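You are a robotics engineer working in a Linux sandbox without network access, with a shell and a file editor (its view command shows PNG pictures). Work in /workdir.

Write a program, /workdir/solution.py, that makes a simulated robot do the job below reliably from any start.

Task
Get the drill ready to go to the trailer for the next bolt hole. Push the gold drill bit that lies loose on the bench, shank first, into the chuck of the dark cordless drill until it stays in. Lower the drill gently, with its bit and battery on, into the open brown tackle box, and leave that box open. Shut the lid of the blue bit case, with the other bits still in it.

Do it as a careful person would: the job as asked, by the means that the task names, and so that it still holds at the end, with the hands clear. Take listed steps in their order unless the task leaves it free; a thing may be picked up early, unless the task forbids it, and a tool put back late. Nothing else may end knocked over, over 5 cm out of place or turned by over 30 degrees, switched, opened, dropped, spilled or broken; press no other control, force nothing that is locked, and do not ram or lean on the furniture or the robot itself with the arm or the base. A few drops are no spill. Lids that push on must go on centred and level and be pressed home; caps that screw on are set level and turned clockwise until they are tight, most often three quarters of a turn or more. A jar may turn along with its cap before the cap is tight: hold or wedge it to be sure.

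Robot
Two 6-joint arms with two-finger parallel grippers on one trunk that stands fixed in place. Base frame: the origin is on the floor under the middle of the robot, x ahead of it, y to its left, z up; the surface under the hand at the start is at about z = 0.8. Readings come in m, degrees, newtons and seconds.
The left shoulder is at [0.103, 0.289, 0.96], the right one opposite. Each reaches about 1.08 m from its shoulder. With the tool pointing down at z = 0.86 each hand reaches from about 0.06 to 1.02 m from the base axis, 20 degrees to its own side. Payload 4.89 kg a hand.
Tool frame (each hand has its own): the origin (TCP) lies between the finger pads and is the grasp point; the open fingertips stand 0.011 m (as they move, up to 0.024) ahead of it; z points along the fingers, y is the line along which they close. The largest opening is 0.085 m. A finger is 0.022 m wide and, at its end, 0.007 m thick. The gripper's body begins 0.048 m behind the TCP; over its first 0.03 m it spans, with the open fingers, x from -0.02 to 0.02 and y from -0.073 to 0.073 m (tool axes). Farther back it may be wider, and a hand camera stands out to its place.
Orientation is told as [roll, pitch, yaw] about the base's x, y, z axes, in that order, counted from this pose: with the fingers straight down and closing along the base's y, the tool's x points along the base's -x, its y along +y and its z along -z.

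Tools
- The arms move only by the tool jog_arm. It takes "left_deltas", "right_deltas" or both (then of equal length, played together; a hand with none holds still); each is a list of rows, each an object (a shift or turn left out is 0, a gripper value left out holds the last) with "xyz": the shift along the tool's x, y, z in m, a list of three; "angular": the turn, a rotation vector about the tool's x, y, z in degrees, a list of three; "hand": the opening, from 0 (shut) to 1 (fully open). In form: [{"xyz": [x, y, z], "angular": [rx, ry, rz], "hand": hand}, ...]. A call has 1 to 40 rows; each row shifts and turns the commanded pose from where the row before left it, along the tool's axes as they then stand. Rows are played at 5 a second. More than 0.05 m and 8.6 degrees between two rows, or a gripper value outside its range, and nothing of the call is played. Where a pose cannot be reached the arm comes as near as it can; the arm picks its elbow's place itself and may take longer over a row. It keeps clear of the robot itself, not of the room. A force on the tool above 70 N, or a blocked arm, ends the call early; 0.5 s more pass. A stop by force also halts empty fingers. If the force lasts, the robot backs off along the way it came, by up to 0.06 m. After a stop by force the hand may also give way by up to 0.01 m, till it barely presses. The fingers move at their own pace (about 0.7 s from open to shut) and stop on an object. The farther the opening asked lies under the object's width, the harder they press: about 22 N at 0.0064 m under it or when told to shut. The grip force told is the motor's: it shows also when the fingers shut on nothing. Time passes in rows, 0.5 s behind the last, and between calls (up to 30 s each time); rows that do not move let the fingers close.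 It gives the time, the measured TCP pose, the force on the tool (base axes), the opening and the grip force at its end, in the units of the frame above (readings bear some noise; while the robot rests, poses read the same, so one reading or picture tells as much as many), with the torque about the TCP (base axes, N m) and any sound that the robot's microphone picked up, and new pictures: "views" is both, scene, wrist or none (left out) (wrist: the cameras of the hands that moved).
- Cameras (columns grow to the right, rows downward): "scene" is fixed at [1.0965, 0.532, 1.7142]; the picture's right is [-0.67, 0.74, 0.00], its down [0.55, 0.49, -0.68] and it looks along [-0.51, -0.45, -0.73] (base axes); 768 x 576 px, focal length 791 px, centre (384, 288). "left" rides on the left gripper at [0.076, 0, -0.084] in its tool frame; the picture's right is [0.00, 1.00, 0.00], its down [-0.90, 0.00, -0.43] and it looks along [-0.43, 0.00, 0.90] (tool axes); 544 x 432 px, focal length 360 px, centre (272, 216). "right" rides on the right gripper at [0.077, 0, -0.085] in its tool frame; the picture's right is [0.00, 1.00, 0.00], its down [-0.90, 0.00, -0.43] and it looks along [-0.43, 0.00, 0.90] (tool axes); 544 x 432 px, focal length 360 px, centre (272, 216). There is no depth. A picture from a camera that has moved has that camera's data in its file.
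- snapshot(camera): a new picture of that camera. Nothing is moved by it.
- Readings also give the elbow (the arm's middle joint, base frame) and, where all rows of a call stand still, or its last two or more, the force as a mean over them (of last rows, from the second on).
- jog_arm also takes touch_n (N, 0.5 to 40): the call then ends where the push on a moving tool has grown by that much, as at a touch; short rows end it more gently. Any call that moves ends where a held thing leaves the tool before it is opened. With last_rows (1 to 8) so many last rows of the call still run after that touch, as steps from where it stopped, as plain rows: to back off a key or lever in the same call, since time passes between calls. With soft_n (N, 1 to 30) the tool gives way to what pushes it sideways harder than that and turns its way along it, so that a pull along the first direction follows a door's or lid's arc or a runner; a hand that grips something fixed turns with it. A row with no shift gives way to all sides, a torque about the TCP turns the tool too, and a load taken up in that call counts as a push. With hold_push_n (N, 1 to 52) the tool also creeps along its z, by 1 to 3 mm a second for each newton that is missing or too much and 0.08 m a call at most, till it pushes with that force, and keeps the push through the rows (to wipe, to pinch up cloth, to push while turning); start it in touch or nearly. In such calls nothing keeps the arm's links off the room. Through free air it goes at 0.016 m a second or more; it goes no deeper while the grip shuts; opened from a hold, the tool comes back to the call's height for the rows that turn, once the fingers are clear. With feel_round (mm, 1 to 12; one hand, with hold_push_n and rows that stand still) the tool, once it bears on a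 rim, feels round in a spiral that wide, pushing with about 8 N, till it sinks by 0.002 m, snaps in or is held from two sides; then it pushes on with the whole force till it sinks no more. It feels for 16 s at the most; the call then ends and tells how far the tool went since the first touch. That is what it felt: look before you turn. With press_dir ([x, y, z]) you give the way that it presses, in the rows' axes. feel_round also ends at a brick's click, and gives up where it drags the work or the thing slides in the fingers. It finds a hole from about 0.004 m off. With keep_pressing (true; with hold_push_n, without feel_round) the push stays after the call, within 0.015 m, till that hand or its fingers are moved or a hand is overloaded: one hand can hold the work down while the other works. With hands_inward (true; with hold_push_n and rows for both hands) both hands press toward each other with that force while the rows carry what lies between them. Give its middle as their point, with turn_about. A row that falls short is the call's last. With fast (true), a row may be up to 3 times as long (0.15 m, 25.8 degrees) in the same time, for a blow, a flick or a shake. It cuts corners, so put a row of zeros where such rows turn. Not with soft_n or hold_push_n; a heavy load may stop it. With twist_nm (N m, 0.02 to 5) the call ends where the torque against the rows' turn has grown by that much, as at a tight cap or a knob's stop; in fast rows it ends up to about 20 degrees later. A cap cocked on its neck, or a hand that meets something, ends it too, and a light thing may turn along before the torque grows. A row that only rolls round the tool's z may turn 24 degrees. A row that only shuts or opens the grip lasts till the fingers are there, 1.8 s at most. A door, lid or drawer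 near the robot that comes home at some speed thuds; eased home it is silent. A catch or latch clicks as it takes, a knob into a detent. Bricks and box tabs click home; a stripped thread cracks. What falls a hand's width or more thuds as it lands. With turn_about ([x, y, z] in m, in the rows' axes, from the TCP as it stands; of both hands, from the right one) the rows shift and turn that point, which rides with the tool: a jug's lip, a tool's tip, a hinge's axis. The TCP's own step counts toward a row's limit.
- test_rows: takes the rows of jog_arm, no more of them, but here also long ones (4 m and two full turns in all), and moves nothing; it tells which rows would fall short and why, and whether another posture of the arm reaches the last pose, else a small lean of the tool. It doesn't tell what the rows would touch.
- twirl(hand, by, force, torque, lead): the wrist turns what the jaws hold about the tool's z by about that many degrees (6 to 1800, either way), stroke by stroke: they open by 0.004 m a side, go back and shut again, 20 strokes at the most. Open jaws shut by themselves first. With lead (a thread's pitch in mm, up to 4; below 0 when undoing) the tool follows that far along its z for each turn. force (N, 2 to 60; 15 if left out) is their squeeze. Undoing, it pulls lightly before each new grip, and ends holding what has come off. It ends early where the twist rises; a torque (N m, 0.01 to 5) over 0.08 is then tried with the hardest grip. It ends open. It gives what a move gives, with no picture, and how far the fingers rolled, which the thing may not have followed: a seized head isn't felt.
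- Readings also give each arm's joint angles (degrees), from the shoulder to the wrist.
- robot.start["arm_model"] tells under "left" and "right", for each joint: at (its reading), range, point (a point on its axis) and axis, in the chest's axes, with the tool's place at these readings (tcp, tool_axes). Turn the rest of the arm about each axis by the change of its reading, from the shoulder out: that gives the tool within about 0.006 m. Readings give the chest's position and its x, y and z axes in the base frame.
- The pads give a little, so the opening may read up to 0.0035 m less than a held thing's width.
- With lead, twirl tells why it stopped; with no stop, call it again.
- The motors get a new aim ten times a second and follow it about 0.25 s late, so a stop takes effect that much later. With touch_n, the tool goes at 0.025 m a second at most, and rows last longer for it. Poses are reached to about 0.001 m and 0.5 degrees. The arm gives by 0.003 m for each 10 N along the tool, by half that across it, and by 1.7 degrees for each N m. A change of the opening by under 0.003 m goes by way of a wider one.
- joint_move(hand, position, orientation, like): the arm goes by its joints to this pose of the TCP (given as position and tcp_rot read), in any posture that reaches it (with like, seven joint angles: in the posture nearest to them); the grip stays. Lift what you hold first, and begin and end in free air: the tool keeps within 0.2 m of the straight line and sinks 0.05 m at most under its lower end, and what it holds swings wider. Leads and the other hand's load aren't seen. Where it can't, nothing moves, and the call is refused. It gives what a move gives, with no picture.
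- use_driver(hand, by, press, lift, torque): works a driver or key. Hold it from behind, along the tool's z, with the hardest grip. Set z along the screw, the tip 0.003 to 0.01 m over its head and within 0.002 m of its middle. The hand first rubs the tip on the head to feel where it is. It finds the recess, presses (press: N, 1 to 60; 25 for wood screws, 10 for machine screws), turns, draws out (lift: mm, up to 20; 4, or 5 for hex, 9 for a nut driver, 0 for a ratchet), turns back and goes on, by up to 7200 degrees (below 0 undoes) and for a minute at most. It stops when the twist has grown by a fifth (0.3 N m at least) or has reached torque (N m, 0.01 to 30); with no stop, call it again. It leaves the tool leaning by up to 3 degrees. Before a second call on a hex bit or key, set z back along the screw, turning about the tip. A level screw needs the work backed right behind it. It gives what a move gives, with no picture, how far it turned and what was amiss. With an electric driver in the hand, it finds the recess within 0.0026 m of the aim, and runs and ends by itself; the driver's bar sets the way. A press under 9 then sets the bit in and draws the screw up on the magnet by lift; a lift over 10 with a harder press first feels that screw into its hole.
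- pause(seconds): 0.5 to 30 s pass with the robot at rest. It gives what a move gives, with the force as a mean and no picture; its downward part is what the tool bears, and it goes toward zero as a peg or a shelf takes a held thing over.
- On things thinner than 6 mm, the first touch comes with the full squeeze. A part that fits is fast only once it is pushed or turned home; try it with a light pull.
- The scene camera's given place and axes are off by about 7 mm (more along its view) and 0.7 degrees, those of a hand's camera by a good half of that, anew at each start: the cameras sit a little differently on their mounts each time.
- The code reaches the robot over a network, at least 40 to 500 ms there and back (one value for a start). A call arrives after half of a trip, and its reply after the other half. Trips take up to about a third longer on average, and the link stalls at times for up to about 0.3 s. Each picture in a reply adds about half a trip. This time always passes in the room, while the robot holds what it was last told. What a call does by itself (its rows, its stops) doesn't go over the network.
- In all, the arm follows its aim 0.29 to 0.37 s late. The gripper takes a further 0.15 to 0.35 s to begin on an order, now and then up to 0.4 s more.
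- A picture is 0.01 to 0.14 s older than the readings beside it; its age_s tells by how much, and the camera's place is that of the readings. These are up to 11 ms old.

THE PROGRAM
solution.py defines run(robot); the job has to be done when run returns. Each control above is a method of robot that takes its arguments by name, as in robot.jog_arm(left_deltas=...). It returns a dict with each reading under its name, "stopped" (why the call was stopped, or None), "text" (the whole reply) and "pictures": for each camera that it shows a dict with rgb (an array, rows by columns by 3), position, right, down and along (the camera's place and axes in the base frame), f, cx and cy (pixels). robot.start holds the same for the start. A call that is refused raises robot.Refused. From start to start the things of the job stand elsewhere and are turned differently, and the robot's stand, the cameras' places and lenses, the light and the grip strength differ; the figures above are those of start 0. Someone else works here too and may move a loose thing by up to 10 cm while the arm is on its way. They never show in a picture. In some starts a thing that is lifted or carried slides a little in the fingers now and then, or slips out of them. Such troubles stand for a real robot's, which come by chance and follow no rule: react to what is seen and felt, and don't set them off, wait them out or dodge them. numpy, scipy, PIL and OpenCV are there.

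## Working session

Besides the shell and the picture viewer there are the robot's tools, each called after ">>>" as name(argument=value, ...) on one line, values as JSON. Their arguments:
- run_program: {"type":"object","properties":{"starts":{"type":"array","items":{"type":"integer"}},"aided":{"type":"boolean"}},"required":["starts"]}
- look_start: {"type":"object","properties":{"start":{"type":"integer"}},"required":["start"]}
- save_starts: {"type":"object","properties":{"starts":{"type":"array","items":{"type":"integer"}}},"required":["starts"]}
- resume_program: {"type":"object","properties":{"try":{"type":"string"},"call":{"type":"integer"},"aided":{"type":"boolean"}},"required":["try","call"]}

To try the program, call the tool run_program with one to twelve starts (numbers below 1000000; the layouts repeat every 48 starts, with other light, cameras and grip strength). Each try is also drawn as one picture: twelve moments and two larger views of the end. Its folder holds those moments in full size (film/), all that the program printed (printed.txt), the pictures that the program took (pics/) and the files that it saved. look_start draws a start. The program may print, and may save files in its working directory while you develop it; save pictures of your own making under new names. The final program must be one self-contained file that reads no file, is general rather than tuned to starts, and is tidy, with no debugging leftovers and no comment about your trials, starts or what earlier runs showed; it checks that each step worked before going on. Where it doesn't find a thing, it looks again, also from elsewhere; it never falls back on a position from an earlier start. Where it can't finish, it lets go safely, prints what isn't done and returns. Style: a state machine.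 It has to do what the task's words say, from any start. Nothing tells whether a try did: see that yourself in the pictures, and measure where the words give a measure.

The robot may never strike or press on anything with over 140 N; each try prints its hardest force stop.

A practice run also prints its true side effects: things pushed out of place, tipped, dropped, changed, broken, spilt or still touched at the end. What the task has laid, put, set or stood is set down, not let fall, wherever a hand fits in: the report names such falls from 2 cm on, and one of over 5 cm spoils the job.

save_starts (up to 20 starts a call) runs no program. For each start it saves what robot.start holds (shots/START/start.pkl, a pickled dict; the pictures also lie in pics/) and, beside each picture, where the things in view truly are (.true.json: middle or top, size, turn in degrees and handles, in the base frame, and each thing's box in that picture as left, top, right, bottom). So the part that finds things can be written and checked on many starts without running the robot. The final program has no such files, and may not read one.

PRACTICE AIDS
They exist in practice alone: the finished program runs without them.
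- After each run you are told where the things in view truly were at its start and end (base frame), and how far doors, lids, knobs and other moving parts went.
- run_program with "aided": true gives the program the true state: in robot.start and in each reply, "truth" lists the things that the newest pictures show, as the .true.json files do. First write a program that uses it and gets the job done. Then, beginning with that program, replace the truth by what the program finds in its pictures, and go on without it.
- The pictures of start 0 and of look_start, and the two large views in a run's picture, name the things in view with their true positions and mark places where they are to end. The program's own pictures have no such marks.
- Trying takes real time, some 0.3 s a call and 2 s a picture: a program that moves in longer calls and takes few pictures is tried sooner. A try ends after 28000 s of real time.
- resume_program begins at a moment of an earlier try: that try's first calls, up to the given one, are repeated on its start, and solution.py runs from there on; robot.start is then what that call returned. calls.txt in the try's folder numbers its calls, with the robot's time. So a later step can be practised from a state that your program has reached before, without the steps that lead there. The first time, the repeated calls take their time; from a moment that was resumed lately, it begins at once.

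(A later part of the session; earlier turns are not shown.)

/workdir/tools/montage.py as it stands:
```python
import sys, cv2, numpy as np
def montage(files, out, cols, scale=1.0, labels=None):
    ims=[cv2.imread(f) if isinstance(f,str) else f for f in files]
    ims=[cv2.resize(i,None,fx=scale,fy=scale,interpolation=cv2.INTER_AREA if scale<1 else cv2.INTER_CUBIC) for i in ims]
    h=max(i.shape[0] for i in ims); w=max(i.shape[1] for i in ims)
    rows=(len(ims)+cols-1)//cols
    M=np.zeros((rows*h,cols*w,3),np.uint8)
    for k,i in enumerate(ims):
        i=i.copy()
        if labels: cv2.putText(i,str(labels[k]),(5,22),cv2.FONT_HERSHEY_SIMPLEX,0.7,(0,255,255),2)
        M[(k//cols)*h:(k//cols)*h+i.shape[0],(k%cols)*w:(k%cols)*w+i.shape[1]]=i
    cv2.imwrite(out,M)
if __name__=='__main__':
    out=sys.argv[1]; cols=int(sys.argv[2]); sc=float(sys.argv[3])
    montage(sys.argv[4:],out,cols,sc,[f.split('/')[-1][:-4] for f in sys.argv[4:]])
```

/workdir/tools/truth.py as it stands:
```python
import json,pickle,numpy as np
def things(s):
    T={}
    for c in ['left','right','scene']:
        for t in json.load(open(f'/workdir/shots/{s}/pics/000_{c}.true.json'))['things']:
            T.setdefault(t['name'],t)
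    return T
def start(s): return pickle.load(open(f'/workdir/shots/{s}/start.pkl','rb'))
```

```bash
cd /workdir; python3 -c "
import sys; sys.path.insert(0,'tools')
from montage import montage
r=list(range(36,48))
montage([f'shots/{i}/pics/000_scene.png' for i in r],f'tmp/m36.png',4,0.62,r)
from truth import *
for s in range(48):
    T=things(s); d=start(s)
    def g(n,k):
        return T[n].get(k) if n in T else None
    print(s,'L',d['left_position'],d['left_tcp_rot'],'R',d['right_position'],d['right_tcp_rot'], 'chest',d['chest position'], d['pictures']['scene']['position'], d['pictures']['scene']['f'], d['pictures']['left']['f'])
for s in range(48):
    T=things(s); d=start(s)
    def g(n,k):
        return T[n].get(k) if n in T else None
    print(s,'drill',g('black cordless drill','centre'),g('black cordless drill','yaw'),g('black cordless drill','tilt'),g('black cordless drill','size'),'chuck',g('drill chuck','pivot'),g('drill chuck','axis'),'bit',g('large drill bit','size'),'box',g('brown tackle box','size'),g('tackle box lid','now'),g('blue bit case lid','now'))
"
```

```text
0 L [0.6038, 0.4554, 1.1386] [0.0, 0.0, 0.0] R [0.4667, -0.0842, 1.1874] [0.0, 0.0, 0.0] chest [0.0002, 0.0001, 0.9598] [1.0965 0.532  1.7142] 791.3 359.6
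1 L [0.5994, 0.4434, 1.1191] [0.0, 0.0, 0.0] R [0.471, -0.0557, 1.1545] [0.0, 0.0, 0.0] chest [0.0001, -0.0, 0.9601] [1.2866 0.3867 1.5103] 756.0 359.6
2 L [0.5378, 0.2524, 1.1387] [0.0, 0.0, 0.0] R [0.5259, -0.1937, 1.1336] [0.0, 0.0, 0.0] chest [-0.0001, 0.0, 0.9601] [1.0381 0.5603 1.6413] 731.0 359.6
3 L [0.598, 0.4118, 1.1485] [0.0, 0.0, 0.0] R [0.5126, -0.2825, 1.1486] [0.0, 0.0, 0.0] chest [0.0001, -0.0001, 0.9598] [0.8678 0.777  1.5492] 744.8 359.6
4 L [0.4667, 0.3102, 1.2148] [0.0, 0.0, 0.0] R [0.4705, -0.0607, 1.1685] [0.0, 0.0, 0.0] chest [-0.0001, 0.0001, 0.9599] [ 1.4551 -0.0997  1.4853] 673.5 359.6
5 L [0.5878, 0.3907, 1.1511] [0.0, 0.0, 0.0] R [0.5449, -0.1314, 1.1431] [0.0, 0.0, 0.0] chest [0.0001, -0.0003, 0.9599] [1.181  0.1478 1.7897] 767.2 359.6
6 L [0.5362, 0.2855, 1.1194] [0.0, 0.0, 0.0] R [0.3844, -0.0539, 1.2042] [0.0, 0.0, 0.0] chest [0.0001, 0.0001, 0.96] [1.285  0.7403 1.831 ] 791.3 359.6
7 L [0.4728, 0.3015, 1.1684] [0.0, 0.0, 0.0] R [0.4541, -0.1371, 1.2151] [0.0, 0.0, 0.0] chest [-0.0002, -0.0001, 0.9602] [1.488  1.0281 1.9918] 791.3 359.6
8 L [0.4902, 0.4558, 1.1721] [0.0, 0.0, 0.0] R [0.4685, -0.0742, 1.1614] [0.0, 0.0, 0.0] chest [0.0002, -0.0, 0.9601] [ 1.0514 -0.7431  1.4721] 503.9 359.6
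9 L [0.6075, 0.4908, 1.1599] [0.0, 0.0, 0.0] R [0.5131, -0.282, 1.1596] [0.0, 0.0, 0.0] chest [0.0001, 0.0002, 0.9599] [1.204  0.323  1.7087] 742.7 359.6
10 L [0.479, 0.2912, 1.1223] [0.0, 0.0, 0.0] R [0.3835, -0.0582, 1.2051] [0.0, 0.0, 0.0] chest [-0.0001, -0.0, 0.96] [0.9951 0.6225 1.6358] 727.6 359.6
11 L [0.5889, 0.2858, 1.1219] [0.0, 0.0, 0.0] R [0.5125, -0.282, 1.1216] [0.0, 0.0, 0.0] chest [-0.0, -0.0001, 0.96] [0.6798 1.0836 1.7708] 791.3 359.6
12 L [0.4952, 0.2627, 1.2056] [0.0, 0.0, 0.0] R [0.5304, -0.1812, 1.1542] [0.0, 0.0, 0.0] chest [-0.0001, 0.0001, 0.9599] [1.4871 0.2624 1.488 ] 791.3 359.6
13 L [0.6093, 0.3219, 1.1453] [0.0, 0.0, 0.0] R [0.5394, -0.1525, 1.1451] [0.0, 0.0, 0.0] chest [-0.0, -0.0, 0.9601] [1.1249 0.4462 1.7023] 791.3 359.6
14 L [0.5934, 0.2372, 1.1506] [0.0, 0.0, 0.0] R [0.4597, -0.1174, 1.2026] [0.0, 0.0, 0.0] chest [-0.0, -0.0, 0.9601] [1.154 0.574 1.496] 731.1 359.6
15 L [0.6138, 0.355, 1.1566] [0.0, 0.0, 0.0] R [0.537, -0.1603, 1.1525] [0.0, 0.0, 0.0] chest [-0.0001, -0.0001, 0.96] [1.3814 0.1367 1.6116] 791.3 359.6
16 L [0.5069, 0.239, 1.2159] [0.0, 0.0, 0.0] R [0.5356, -0.1656, 1.1681] [0.0, 0.0, 0.0] chest [0.0, 0.0003, 0.9601] [ 0.8768 -0.782   1.672 ] 475.9 359.6
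17 L [0.5269, 0.1905, 1.1314] [0.0, 0.0, 0.0] R [0.5058, -0.241, 1.1939] [0.0, 0.0, 0.0] chest [0.0001, 0.0001, 0.9599] [1.2444 0.4826 1.5827] 746.7 359.6
18 L [0.4711, 0.304, 1.1988] [0.0, 0.0, 0.0] R [0.5539, -0.0867, 1.114] [0.1, 0.0, 0.0] chest [-0.0001, -0.0, 0.9601] [1.2296 0.0041 1.8038] 713.0 359.6
19 L [0.521, 0.2997, 1.1659] [0.0, 0.0, 0.0] R [0.46, -0.1155, 1.188] [0.0, 0.0, 0.0] chest [0.0, 0.0001, 0.96] [1.1642 0.3093 1.784 ] 715.1 359.6
20 L [0.5813, 0.3982, 1.1596] [0.0, 0.0, 0.0] R [0.5124, -0.2821, 1.1597] [0.0, 0.0, 0.0] chest [0.0001, 0.0, 0.96] [1.2272 0.4653 1.4963] 694.6 359.6
21 L [0.6277, 0.4466, 1.1457] [0.0, 0.0, 0.0] R [0.5831, -0.1487, 1.1243] [0.0, 0.0, 0.0] chest [-0.0, -0.0, 0.96] [ 1.8436 -0.1774  1.6684] 791.3 359.6
22 L [0.5503, 0.2756, 1.1475] [0.0, 0.0, 0.0] R [0.5384, -0.1561, 1.1419] [0.0, 0.0, 0.0] chest [-0.0001, -0.0001, 0.9597] [1.0604 0.3678 1.7924] 687.2 359.6
23 L [0.5134, 0.3624, 1.1734] [0.0, 0.0, 0.0] R [0.4557, -0.131, 1.2014] [0.0, 0.0, 0.0] chest [0.0002, 0.0, 0.96] [1.094  0.4109 1.6957] 595.0 359.6
24 L [0.4353, 0.3532, 1.1763] [0.0, 0.0, 0.0] R [0.4723, -0.0425, 1.1651] [0.0, 0.0, 0.0] chest [-0.0002, -0.0001, 0.9602] [ 0.9419 -0.6007  1.6646] 503.7 359.6
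25 L [0.5912, 0.3335, 1.1405] [0.0, 0.0, 0.0] R [0.5268, -0.1916, 1.1327] [0.0, 0.0, 0.0] chest [-0.0, -0.0, 0.9601] [ 1.2959 -0.1093  1.7684] 739.6 359.6
26 L [0.4444, 0.5014, 1.1892] [0.0, -0.1, 0.0] R [0.6527, -0.2819, 1.0678] [0.0, 0.0, 0.0] chest [-0.0001, 0.0001, 0.9599] [1.5539 0.337  1.8246] 791.3 359.6
27 L [0.4732, 0.3003, 1.2191] [0.0, 0.0, 0.0] R [0.6528, -0.2819, 1.0675] [0.0, 0.0, 0.0] chest [-0.0001, 0.0001, 0.96] [1.0022 0.4435 1.7154] 612.0 359.6
28 L [0.5441, 0.5316, 1.1318] [0.0, 0.0, 0.0] R [0.5127, -0.2821, 1.1316] [0.0, 0.0, 0.0] chest [-0.0001, 0.0, 0.9601] [1.1715 0.2232 1.7693] 684.4 359.6
29 L [0.5079, 0.366, 1.1532] [0.0, 0.0, 0.0] R [0.3811, -0.0716, 1.2126] [0.0, 0.0, 0.0] chest [-0.0001, 0.0001, 0.9601] [ 0.7729 -0.6666  1.6992] 485.8 359.6
30 L [0.4801, 0.2895, 1.1197] [0.0, 0.0, 0.0] R [0.5525, -0.095, 1.1292] [0.0, 0.0, 0.0] chest [0.0001, 0.0, 0.96] [ 1.14   -0.3631  1.7796] 479.1 359.6
31 L [0.6172, 0.3299, 1.1164] [0.0, 0.0, 0.0] R [0.5068, -0.2391, 1.1396] [0.0, 0.0, 0.0] chest [-0.0, 0.0001, 0.9599] [1.5042 0.5688 1.7504] 791.3 359.6
32 L [0.6101, 0.483, 1.1658] [0.0, 0.0, 0.0] R [0.3836, -0.2819, 1.1657] [0.0, 0.0, 0.0] chest [-0.0, 0.0001, 0.9601] [1.1123 0.6731 1.9627] 791.3 359.6
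33 L [0.513, 0.2259, 1.1921] [0.0, 0.0, 0.0] R [0.5432, -0.139, 1.1211] [0.0, 0.0, 0.0] chest [-0.0001, -0.0, 0.9601] [1.297  0.1071 1.7066] 725.2 359.6
34 L [0.5259, 0.1934, 1.1248] [0.0, 0.0, 0.0] R [0.5748, -0.2056, 1.1451] [0.0, 0.0, 0.0] chest [-0.0002, 0.0, 0.96] [1.1386 0.6564 1.524 ] 791.3 359.6
35 L [0.4983, 0.2564, 1.1211] [0.0, 0.0, 0.0] R [0.4547, -0.1345, 1.1946] [0.0, 0.0, 0.0] chest [0.0001, -0.0, 0.96] [1.4372 0.1151 1.5243] 677.1 359.6
36 L [0.5069, 0.2389, 1.1725] [0.0, 0.0, 0.0] R [0.5134, -0.2246, 1.172] [0.0, 0.0, 0.0] chest [0.0, -0.0001, 0.96] [ 1.0688 -0.4851  1.7703] 523.7 359.6
37 L [0.5648, 0.24, 1.1417] [0.0, 0.0, 0.0] R [0.5366, -0.1618, 1.1686] [0.0, 0.0, 0.0] chest [0.0001, -0.0001, 0.96] [1.1212 0.4794 1.6542] 768.0 359.6
38 L [0.521, 0.2062, 1.1859] [0.0, 0.0, 0.0] R [0.5176, -0.215, 1.2121] [0.0, 0.0, 0.0] chest [-0.0002, 0.0001, 0.9599] [1.2497 0.0273 1.7682] 733.2 359.6
39 L [0.5116, 0.2296, 1.1796] [0.0, 0.0, 0.0] R [0.449, -0.153, 1.1988] [0.0, 0.0, 0.0] chest [0.0, -0.0001, 0.9599] [ 1.5434 -0.6212  1.8349] 791.3 359.6
40 L [0.5033, 0.3348, 1.1492] [0.0, 0.0, 0.0] R [0.535, -0.1673, 1.1192] [0.0, 0.0, 0.0] chest [-0.0001, 0.0001, 0.9601] [ 1.5841 -0.4271  1.7946] 774.5 359.6
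41 L [0.4947, 0.2633, 1.1241] [-0.1, -0.1, 0.1] R [0.5129, -0.2822, 1.124] [0.0, 0.0, 0.0] chest [0.0, -0.0002, 0.9599] [ 1.11   -0.8033  1.8785] 701.0 359.6
42 L [0.6245, 0.3569, 1.1197] [0.0, 0.0, 0.0] R [0.4491, -0.1522, 1.1972] [0.0, 0.0, 0.0] chest [-0.0001, 0.0002, 0.96] [ 1.0435 -0.4019  1.7279] 535.8 359.6
43 L [0.4637, 0.315, 1.1923] [0.0, 0.0, 0.0] R [0.6528, -0.2819, 1.0676] [0.0, 0.0, 0.0] chest [0.0001, -0.0001, 0.96] [0.0725 0.5529 1.4138] 718.5 359.6
44 L [0.529, 0.1855, 1.1944] [0.0, 0.0, 0.0] R [0.5168, -0.2169, 1.1115] [0.0, 0.0, 0.0] chest [0.0001, 0.0001, 0.9602] [1.3258 0.8115 1.6361] 791.3 359.6
45 L [0.617, 0.434, 1.1398] [0.0, 0.0, 0.0] R [0.5125, -0.2821, 1.1399] [0.0, 0.0, 0.0] chest [0.0001, -0.0002, 0.9599] [ 1.1728 -0.209   1.6384] 682.0 359.6
46 L [0.6146, 0.3947, 1.1662] [0.0, 0.0, 0.0] R [0.3857, -0.0419, 1.1859] [0.0, 0.0, 0.0] chest [0.0002, -0.0, 0.9601] [1.606  0.4089 1.7066] 791.3 359.6
47 L [0.5328, 0.3113, 1.1648] [0.0, 0.0, 0.0] R [0.4642, -0.0972, 1.1493] [0.0, 0.0, 0.0] chest [0.0001, 0.0, 0.9602] [0.5447 0.7972 1.4509] 781.5 359.6
0 drill [0.455, 0.104, 0.86] -45.0 19 [0.062, 0.184, 0.156] chuck [0.473, 0.122, 0.976] [-0.23, -0.23, 0.95] bit [0.009, 0.009, 0.116] box None None 112.0
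1 drill [0.519, 0.154, 0.86] -23.0 19 [0.062, 0.184, 0.156] chuck [0.529, 0.177, 0.976] [-0.13, -0.3, 0.95] bit [0.009, 0.009, 0.116] box [0.268, 0.3, 0.19] 98.0 112.0
2 drill [0.643, 0.02, 0.86] 111.0 19 [0.062, 0.184, 0.156] chuck [0.62, 0.011, 0.976] [0.3, 0.11, 0.95] bit [0.009, 0.009, 0.116] box [0.268, 0.3, 0.19] 98.0 112.0
3 drill [0.914, 0.099, 0.86] -26.0 19 [0.062, 0.184, 0.156] chuck [0.925, 0.121, 0.976] [-0.14, -0.29, 0.95] bit None box [0.268, 0.3, 0.19] 97.9 112.0
4 drill [0.647, 0.188, 0.86] 35.0 19 [0.062, 0.184, 0.156] chuck [0.633, 0.208, 0.976] [0.18, -0.26, 0.95] bit [0.009, 0.009, 0.116] box None 98.0 112.0
5 drill [0.522, 0.088, 0.86] -33.0 19 [0.062, 0.184, 0.156] chuck [0.536, 0.109, 0.976] [-0.18, -0.27, 0.95] bit [0.009, 0.009, 0.116] box [0.268, 0.3, 0.19] 98.0 112.0
6 drill [0.462, 0.052, 0.86] 50.0 19 [0.062, 0.184, 0.156] chuck [0.442, 0.068, 0.976] [0.25, -0.21, 0.95] bit [0.009, 0.009, 0.116] box None 98.0 112.0
7 drill [0.582, 0.023, 0.86] -20.0 19 [0.062, 0.184, 0.156] chuck [0.591, 0.046, 0.976] [-0.11, -0.3, 0.95] bit [0.009, 0.009, 0.116] box None 98.0 112.0
8 drill [0.535, 0.269, 0.86] -9.0 19 [0.062, 0.184, 0.156] chuck [0.539, 0.294, 0.976] [-0.05, -0.32, 0.95] bit [0.009, 0.009, 0.116] box None None 112.0
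9 drill [0.483, 0.129, 0.86] -1.0 19 [0.062, 0.184, 0.156] chuck [0.484, 0.153, 0.976] [0.0, -0.32, 0.95] bit None box [0.268, 0.3, 0.19] 98.0 112.0
10 drill [0.55, 0.075, 0.86] 48.0 19 [0.062, 0.184, 0.156] chuck [0.531, 0.091, 0.976] [0.24, -0.21, 0.95] bit [0.009, 0.009, 0.116] box None None 112.0
11 drill [0.9, 0.102, 0.86] -127.0 19 [0.062, 0.184, 0.156] chuck [0.92, 0.087, 0.976] [-0.26, 0.19, 0.95] bit [0.009, 0.009, 0.116] box [0.268, 0.3, 0.19] 98.0 112.0
12 drill [0.65, -0.011, 0.86] -119.0 19 [0.062, 0.184, 0.156] chuck [0.671, -0.023, 0.976] [-0.28, 0.16, 0.95] bit [0.009, 0.009, 0.116] box None 98.0 112.0
13 drill [0.781, 0.076, 0.86] -46.0 19 [0.062, 0.184, 0.156] chuck [0.799, 0.093, 0.976] [-0.23, -0.22, 0.95] bit [0.009, 0.009, 0.116] box None 98.0 111.9
14 drill [0.629, -0.058, 0.86] 67.0 19 [0.062, 0.184, 0.156] chuck [0.606, -0.049, 0.976] [0.3, -0.13, 0.95] bit [0.009, 0.009, 0.116] box None None 112.0
15 drill [0.517, 0.101, 0.86] -92.0 19 [0.062, 0.184, 0.156] chuck [0.542, 0.1, 0.976] [-0.32, 0.01, 0.95] bit [0.009, 0.009, 0.116] box [0.268, 0.3, 0.19] 98.0 112.0
16 drill [0.636, 0.005, 0.86] -65.0 19 [0.062, 0.184, 0.156] chuck [0.659, 0.015, 0.976] [-0.29, -0.14, 0.95] bit [0.009, 0.009, 0.116] box None None 112.0
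17 drill [0.802, 0.003, 0.86] 135.0 19 [0.062, 0.184, 0.156] chuck [0.785, -0.015, 0.976] [0.23, 0.23, 0.95] bit [0.009, 0.009, 0.116] box None None 112.0
18 drill [0.519, 0.091, 0.86] 9.0 19 [0.062, 0.184, 0.156] chuck [0.516, 0.116, 0.976] [0.05, -0.32, 0.95] bit [0.009, 0.009, 0.116] box [0.268, 0.3, 0.19] 98.0 112.0
19 drill [0.58, 0.118, 0.86] 109.0 19 [0.062, 0.184, 0.156] chuck [0.557, 0.109, 0.976] [0.3, 0.11, 0.95] bit [0.009, 0.009, 0.116] box None 98.0 112.0
20 drill [0.427, 0.125, 0.86] 62.0 19 [0.062, 0.184, 0.156] chuck [0.405, 0.136, 0.976] [0.28, -0.15, 0.95] bit None box [0.268, 0.3, 0.19] 98.0 112.0
21 drill [0.695, -0.004, 0.86] 46.0 19 [0.062, 0.184, 0.156] chuck [0.677, 0.014, 0.976] [0.23, -0.22, 0.95] bit [0.009, 0.009, 0.116] box [0.268, 0.3, 0.19] None 112.0
22 drill [0.455, 0.072, 0.86] 100.0 19 [0.062, 0.184, 0.156] chuck [0.431, 0.068, 0.976] [0.32, 0.06, 0.95] bit [0.009, 0.009, 0.116] box [0.268, 0.3, 0.19] 98.0 112.0
23 drill [0.668, 0.07, 0.86] 31.0 19 [0.062, 0.184, 0.156] chuck [0.655, 0.091, 0.976] [0.17, -0.28, 0.95] bit [0.009, 0.009, 0.116] box None None 112.0
24 drill [0.542, 0.187, 0.86] 109.0 19 [0.062, 0.184, 0.156] chuck [0.518, 0.179, 0.976] [0.3, 0.11, 0.95] bit [0.009, 0.009, 0.116] box None None 112.0
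25 drill [0.704, 0.023, 0.832] -140.0 90 [0.062, 0.184, 0.156] chuck [0.723, -0.094, 0.828] [0.64, -0.77, 0.0] bit [0.009, 0.009, 0.116] box [0.268, 0.3, 0.19] 98.0 111.9
26 drill [0.485, 0.221, 0.86] 20.0 19 [0.062, 0.184, 0.156] chuck [0.477, 0.244, 0.976] [0.11, -0.3, 0.95] bit [0.009, 0.009, 0.116] box [0.268, 0.3, 0.19] 98.0 112.0
27 drill [0.553, 0.157, 0.86] 136.0 19 [0.062, 0.184, 0.156] chuck [0.535, 0.139, 0.976] [0.22, 0.23, 0.95] bit [0.009, 0.009, 0.116] box [0.268, 0.3, 0.19] 98.0 112.0
28 drill [0.613, 0.12, 0.832] -175.0 90 [0.062, 0.184, 0.156] chuck [0.561, 0.013, 0.828] [0.08, -1.0, 0.0] bit None box [0.268, 0.3, 0.19] 98.0 111.9
29 drill [0.51, 0.242, 0.86] -30.0 19 [0.062, 0.184, 0.156] chuck [0.523, 0.263, 0.976] [-0.16, -0.28, 0.95] bit [0.009, 0.009, 0.116] box None None 112.0
30 drill [0.602, 0.155, 0.832] 157.0 90 [0.062, 0.184, 0.156] chuck [0.506, 0.085, 0.828] [-0.4, -0.92, 0.0] bit [0.009, 0.009, 0.116] box None None 112.0
31 drill [0.541, 0.061, 0.86] 151.0 19 [0.062, 0.184, 0.156] chuck [0.529, 0.039, 0.976] [0.15, 0.28, 0.95] bit [0.009, 0.009, 0.116] box None None 112.0
32 drill [0.539, 0.11, 0.86] 145.0 19 [0.062, 0.184, 0.156] chuck [0.525, 0.09, 0.976] [0.18, 0.26, 0.95] bit None box [0.268, 0.3, 0.19] 98.0 112.0
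33 drill [0.65, 0.042, 0.832] -154.0 90 [0.062, 0.184, 0.156] chuck [0.64, -0.076, 0.828] [0.44, -0.9, 0.0] bit [0.009, 0.009, 0.116] box [0.268, 0.3, 0.19] 98.0 112.0
34 drill [0.699, -0.025, 0.86] 155.0 19 [0.062, 0.184, 0.156] chuck [0.689, -0.048, 0.976] [0.14, 0.29, 0.95] bit [0.009, 0.009, 0.116] box [0.268, 0.3, 0.19] 98.0 112.0
35 drill [0.433, 0.052, 0.86] 138.0 19 [0.062, 0.184, 0.156] chuck [0.417, 0.033, 0.976] [0.21, 0.24, 0.95] bit [0.009, 0.009, 0.116] box None 98.0 112.0
36 drill [0.582, -0.032, 0.86] -114.0 19 [0.062, 0.184, 0.156] chuck [0.605, -0.042, 0.976] [-0.29, 0.13, 0.95] bit [0.009, 0.009, 0.116] box None None 112.0
37 drill [0.625, -0.026, 0.86] 87.0 19 [0.062, 0.184, 0.156] chuck [0.601, -0.025, 0.976] [0.32, -0.02, 0.95] bit [0.009, 0.009, 0.116] box [0.268, 0.3, 0.19] 98.0 112.0
38 drill [0.689, -0.098, 0.86] -43.0 19 [0.062, 0.184, 0.156] chuck [0.706, -0.08, 0.976] [-0.22, -0.23, 0.95] bit [0.009, 0.009, 0.116] box None None 112.0
39 drill [0.672, 0.032, 0.86] -77.0 19 [0.062, 0.184, 0.156] chuck [0.696, 0.037, 0.976] [-0.31, -0.07, 0.95] bit [0.009, 0.009, 0.116] box None None 112.0
40 drill [0.555, 0.007, 0.86] 49.0 19 [0.062, 0.184, 0.156] chuck [0.536, 0.024, 0.976] [0.24, -0.21, 0.95] bit [0.009, 0.009, 0.116] box [0.268, 0.3, 0.19] None 112.0
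41 drill [0.72, 0.098, 0.86] -96.0 19 [0.062, 0.184, 0.156] chuck [0.744, 0.096, 0.976] [-0.32, 0.03, 0.95] bit [0.009, 0.009, 0.116] box None None 112.0
42 drill [0.461, 0.084, 0.86] -58.0 19 [0.062, 0.184, 0.156] chuck [0.482, 0.098, 0.976] [-0.27, -0.17, 0.95] bit [0.009, 0.009, 0.116] box None 98.0 112.0
43 drill [0.51, 0.131, 0.86] -94.0 19 [0.062, 0.184, 0.156] chuck [0.534, 0.129, 0.976] [-0.32, 0.02, 0.95] bit [0.009, 0.009, 0.116] box [0.268, 0.3, 0.19] 98.0 112.0
44 drill [0.544, -0.076, 0.86] -63.0 19 [0.062, 0.184, 0.156] chuck [0.566, -0.065, 0.976] [-0.29, -0.15, 0.95] bit [0.009, 0.009, 0.116] box [0.268, 0.3, 0.19] 98.0 112.0
45 drill [0.541, 0.179, 0.86] -100.0 19 [0.062, 0.184, 0.156] chuck [0.566, 0.174, 0.976] [-0.32, 0.06, 0.95] bit None box None 98.0 112.0
46 drill [0.597, 0.125, 0.86] 4.0 19 [0.062, 0.184, 0.156] chuck [0.595, 0.15, 0.976] [0.02, -0.32, 0.95] bit [0.009, 0.009, 0.116] box None None 112.0
47 drill [0.612, 0.1, 0.86] -142.0 19 [0.062, 0.184, 0.156] chuck [0.627, 0.08, 0.976] [-0.2, 0.25, 0.95] bit [0.009, 0.009, 0.116] box None 98.0 112.0
```

View /workdir/tmp/m36.png

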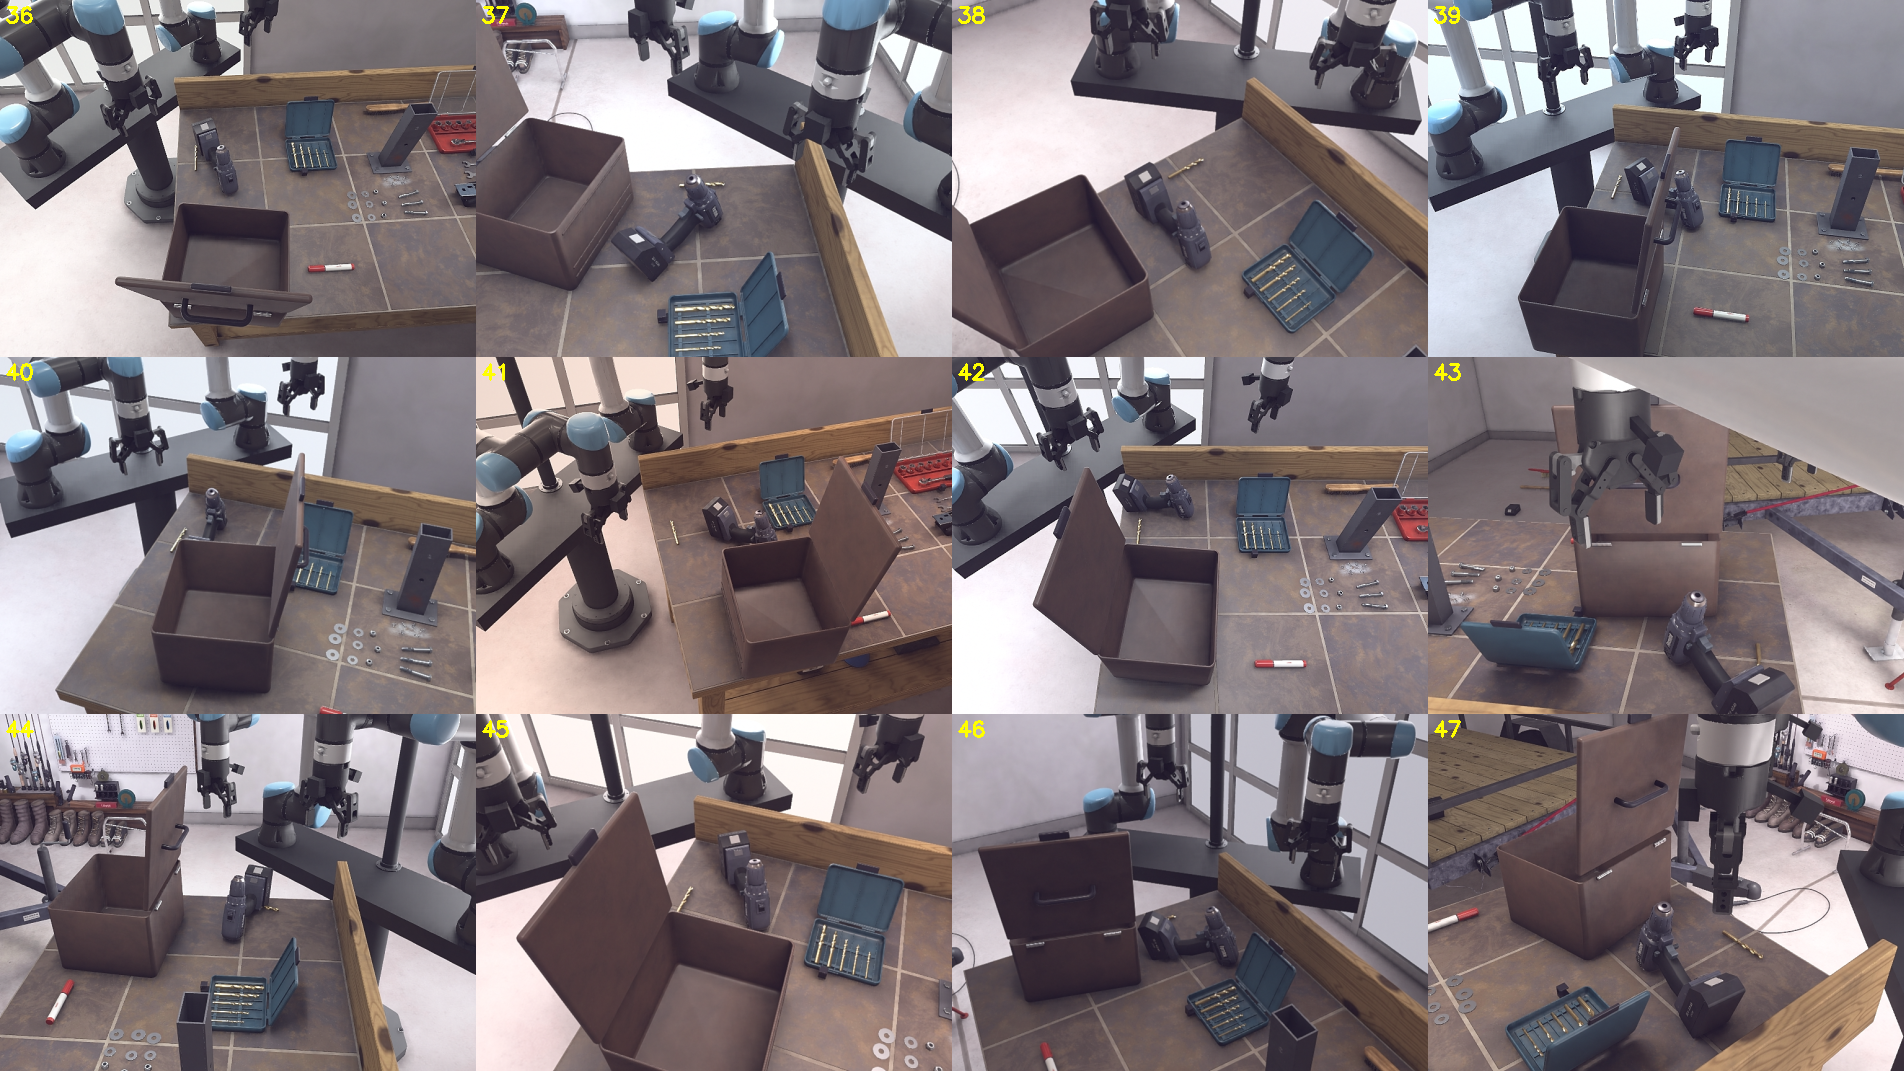

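```bash
cd /workdir; cat > tools/base_explore.py <<'EOF'
import numpy as np, pickle, json
from scipy.spatial.transform import Rotation as Rot
R0=np.diag([-1.,1,-1])
def unit(v): v=np.asarray(v,float); return v/np.linalg.norm(v)
def rpy2R(rpy): return Rot.from_euler('xyz',rpy,degrees=True).as_matrix()@R0
def R2rpy(R): return Rot.from_matrix(R@R0.T).as_euler('xyz',degrees=True)
def rot(axis,deg): return Rot.from_rotvec(unit(axis)*np.radians(deg)).as_matrix()
def frame(z,x):
    z=unit(z); x=np.asarray(x,float); x=unit(x-z*(x@z)); return np.column_stack([x,np.cross(z,x),z])
CAM=np.array([0.076,0,-0.084]); ALONG=unit([-0.43,0,0.9027]); DOWN=unit([-0.9027,0,-0.43])
class X:
    def __init__(s,robot):
        s.r=robot; s.last=robot.start; s.n=0; s.log=[]
    def pose(s,h): return np.array(s.last[h+'_position']),rpy2R(s.last[h+'_tcp_rot'])
    def rows(s,p,R,way,step=0.045,ang=8.0):
        rows=[]
        for p1,R1 in way:
            rv=Rot.from_matrix(R.T@R1).as_rotvec()
            n=max(1,int(np.ceil(max(np.linalg.norm(p1-p)/step,np.degrees(np.linalg.norm(rv))/ang))))
            d=(p1-p)/n
            for k in range(n):
                rows.append({'xyz':(R.T@d).tolist(),'angular':np.degrees(rv/n).tolist()})
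                R=R@Rot.from_rotvec(rv/n).as_matrix()
            p=p1
        return rows
    def jog(s,h,rows,**kw):
        for i in range(0,len(rows),40):
            s.last=s.r.jog_arm(**{h+'_deltas':rows[i:i+40]},**kw)
            if s.last['stopped']: print('STOP',s.last['stopped']); break
        return s.last
    def go(s,h,p,R=None,step=0.045,ang=8.0,**kw):
        p0,Ra=s.pose(h)
        if R is None: R=Ra
        p=np.asarray(p,float)
        s.jog(h,s.rows(p0,Ra,[(p,R)],step,ang),**kw)
        p1,R1=s.pose(h)
        e=np.linalg.norm(p1-p); a=np.degrees(Rot.from_matrix(R1.T@R).magnitude())
        if e>0.003 or a>1.5: print('off',h,np.round(p,3),round(e,4),round(a,1))
        return s.last
    def grip(s,h,w,n=1):
        return s.jog(h,[{'hand':w}]*n)
    def snap(s,c):
        r=s.r.snapshot(camera=c); 
        s.log.append({k:v for k,v in r.items()})
        return r
    def view(s,h,target,dist,az,tilt,snap=True):
        # camera looks along horizontal azimuth az, tilted from straight down by tilt
        f=np.array([np.cos(np.radians(az)),np.sin(np.radians(az)),0])
        al=f*np.sin(np.radians(tilt))+np.array([0,0,-1.])*np.cos(np.radians(tilt))
        dn=f*np.cos(np.radians(tilt))+np.array([0,0,1.])*np.sin(np.radians(tilt))
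        R=np.column_stack([al,dn,np.cross(al,dn)])@np.column_stack([ALONG,DOWN,np.cross(ALONG,DOWN)]).T
        p=np.asarray(target)-al*dist-R@CAM
        s.go(h,p,R)
        if snap: return s.snap(h)
    def save(s): pickle.dump(s.log,open('log.pkl','wb'))
def truth(r): return {t['name']:t for t in (r['truth'] if isinstance(r['truth'],list) else r['truth']['things'])}
EOF
cat tools/base_explore.py > solution.py; cat >> solution.py <<'EOF'
def run(robot):
    x=X(robot)
    print(type(robot.start['truth']), [m for m in dir(robot) if not m.startswith('_')])
    T=truth(robot.start)
    D=np.array([0.43,0.08,0.88])
    x.go('right',[0.35,-0.35,1.3])
    x.view('left',D,0.45,0,10)
    print(x.last['text']); print(x.log[-1].keys()); print(x.log[-1]['text'])
    x.view('left',D,0.30,0,0)
    x.view('left',D,0.30,-45,45)
    x.view('left',D,0.26,-45,65)
    x.view('left',D,0.30,-90,40)
    x.view('left',D,0.30,-135,45)
    x.view('left',D,0.35,-45,10,snap=False)
    x.view('left',D,0.30,45,40)
    x.view('left',[0.473,0.122,0.976],0.17,45,19)
    x.view('left',[0.473,0.122,0.976],0.17,0,30)
    x.view('left',[0.6,0.0,0.9],0.45,0,10,snap=False)
    x.view('left',[0.47,-0.045,0.805],0.22,-45,25)
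    x.view('left',[0.6,0.1,0.9],0.40,0,10,snap=False)
    C=[0.76,0.26,0.83]
    x.view('left',C,0.36,45,10)
    x.view('left',C,0.30,45,45)
    x.view('left',C,0.33,90,30)
    x.view('left',C,0.36,0,10,snap=False)
    x.view('left',C,0.33,-45,30)
    x.view('left',[0.7,0.0,0.8],0.75,0,15)
    x.snap('scene')
    x.save()
EOF
```

```text
(no output)
```

>>> run_program(starts=[0], aided=true)

```text
start 0: the program ran to its end; ended at 59 s after 36 calls; force stops 0; side effects: none; picture: runs/005_start0/film.png
truly, at the start (base frame, m): drill chuck middle [0.479, 0.128, 0.948], turned to -0.0 degrees (shut 0.0, open 360.0); black cordless drill middle [0.455, 0.104, 0.86], turned -45.0 degrees; blue bit case lid middle [0.702, 0.316, 0.888], turned to 112.0 degrees (shut 0.0, open 112.0); drill clutch ring middle [0.488, 0.137, 0.913], turned to 0.0 degrees (shut 0.0, open 120.0); drill trigger middle [0.455, 0.105, 0.886], slid to -0.0 (shut 0.0, open 0.008); drill battery middle [0.365, 0.015, 0.864], turned -45.0 degrees; drill direction switch middle [0.476, 0.118, 0.873], slid to 0.005 (shut -0.005, open 0.005); large drill bit middle [0.47, -0.045, 0.805], turned -135.0 degrees; drill speed switch middle [0.52, 0.168, 0.891], slid to 0.0 (shut 0.0, open 0.01); blue bit case middle [0.776, 0.243, 0.811], turned -135.0 degrees; thick drill bit middle [0.759, 0.219, 0.808], turned -135.0 degrees; thickest drill bit middle [0.736, 0.203, 0.809], turned -135.0 degrees; medium drill bit middle [0.785, 0.233, 0.807], turned -135.0 degrees; thin drill bit middle [0.807, 0.251, 0.806], turned -135.0 degrees; thinnest drill bit middle [0.83, 0.267, 0.806], turned -135.0 degrees
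truly, at the end (base frame, m): drill chuck middle [0.479, 0.128, 0.948], turned to -0.0 degrees (shut 0.0, open 360.0); black cordless drill middle [0.455, 0.104, 0.86], turned -45.0 degrees; tackle box top [0.815, -0.298, 0.804], turned 10.0 degrees; blue bit case lid middle [0.702, 0.316, 0.888], turned to 112.0 degrees (shut 0.0, open 112.0); drill clutch ring middle [0.488, 0.137, 0.913], turned to 0.0 degrees (shut 0.0, open 120.0); drill speed switch middle [0.52, 0.168, 0.891], slid to 0.0 (shut 0.0, open 0.01)
truly, parts that move: drill chuck turns from 0 (shut) to 360 (open) degrees: -0 at the start, -0 to -0 on the way, -0 at the end; blue bit case lid turns from 0 (shut) to 112 (open) degrees: 112 at the start, 112 to 112 on the way, 112 at the end; drill clutch ring turns from 0 (shut) to 120 (open) degrees: 0 at the start, 0 to 0 on the way, 0 at the end; drill trigger slides from 0 (shut) to 8 (open) mm: -0 at the start, -0 to -0 on the way, -0 at the end; drill direction switch slides from -5 (shut) to 5 (open) mm: 5 at the start, 5 to 5 on the way, 5 at the end; drill speed switch slides from 0 (shut) to 10 (open) mm: 0 at the start, 0 to 0 on the way, 0 at the end; blue bit case latch slides from 0 (shut) to 22 (open) mm: 0 at the start, 0 to 0 on the way, 0 at the end
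<class 'list'> ['Refused', 'start']
off left [0.403 0.08  1.222] 0.0031 0.1
time_s: 6.0
left_position: [0.4046, 0.0777, 1.2213]
left_tcp_rot: [-0.1, 15.4, -0.1]
left_ft_force: [0.0, 0.3, 0.1]
left_torque: [-0.02, -0.01, 0.02]
left_gripper_width: 0.0851
left_grip_force: 0.0
left_joint angles: [25.3, 5.2, 0.0, 70.6, 61.9, 83.4, 24.4]
left_elbow: [0.0927, 0.3975, 1.3835]
right_position: [0.3484, -0.3494, 1.2999]
right_tcp_rot: [0.0, 0.0, 0.0]
right_ft_force: [-0.5, 0.1, -0.3]
right_torque: [-0.01, -0.01, -0.02]
right_gripper_width: 0.0854
right_grip_force: 0.1
right_joint angles: [-13.1, -24.3, 0.0, 84.5, 60.2, 90.0, -13.1]
right_elbow: [-0.1095, -0.3719, 1.3463]
left joints allow a turn about the tool's z of: [200.0, -150.0]
chest position: [0.0002, 0.0001, 0.9598]
chest axes: [[1.0, 0.0, 0.0], [0.0, 1.0, 0.0], [0.0, 0.0, 1.0]]
dict_keys(['stopped', 'text', 'taken', 'truth', 'pictures'])
taken
off left [0.462 0.08  1.071] 0.0033 0.2
off left [0.573 0.    1.242] 0.004 0.6
off left [0.581 0.1   1.193] 0.003 0.4
off left [0.565 0.    1.428] 0.147 13.4
```

```bash
cd /workdir; ls runs/005_start0 runs/005_start0/pics; cat runs/005_start0/calls.txt | head -20; python3 tools/montage.py tmp/a.png 3 1.15 $(ls runs/005_start0/pics/*left.png | sed -n 2,10p); python3 tools/montage.py tmp/b.png 3 1.15 $(ls runs/005_start0/pics/*left.png | sed -n 11,20p)
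```

```text
runs/005_start0:
calls.txt
film
film.png
log.pkl
pics
printed.txt
solution.py

runs/005_start0/pics:
000_left.json
000_left.png
000_right.json
000_right.png
000_scene.json
000_scene.png
004_left.json
004_left.png
006_left.json
006_left.png
009_left.json
009_left.png
011_left.json
011_left.png
013_left.json
013_left.png
016_left.json
016_left.png
020_left.json
020_left.png
022_left.json
022_left.png
024_left.json
024_left.png
028_left.json
028_left.png
032_left.json
032_left.png
035_left.json
035_left.png
037_left.json
037_left.png
041_left.json
041_left.png
044_left.json
044_left.png
045_scene.json
045_scene.png
1 2.2 s jog_arm
2 6.0 s jog_arm
3 6.2 s snapshot
4 9.0 s jog_arm
5 9.3 s snapshot
6 11.9 s jog_arm
7 12.2 s snapshot
8 13.9 s jog_arm
9 14.2 s snapshot
10 16.6 s jog_arm
11 17.0 s snapshot
12 19.4 s jog_arm
13 19.7 s snapshot
14 23.1 s jog_arm
15 26.4 s jog_arm
16 26.7 s snapshot
17 28.6 s jog_arm
18 28.9 s snapshot
19 31.1 s jog_arm
20 31.4 s snapshot
```

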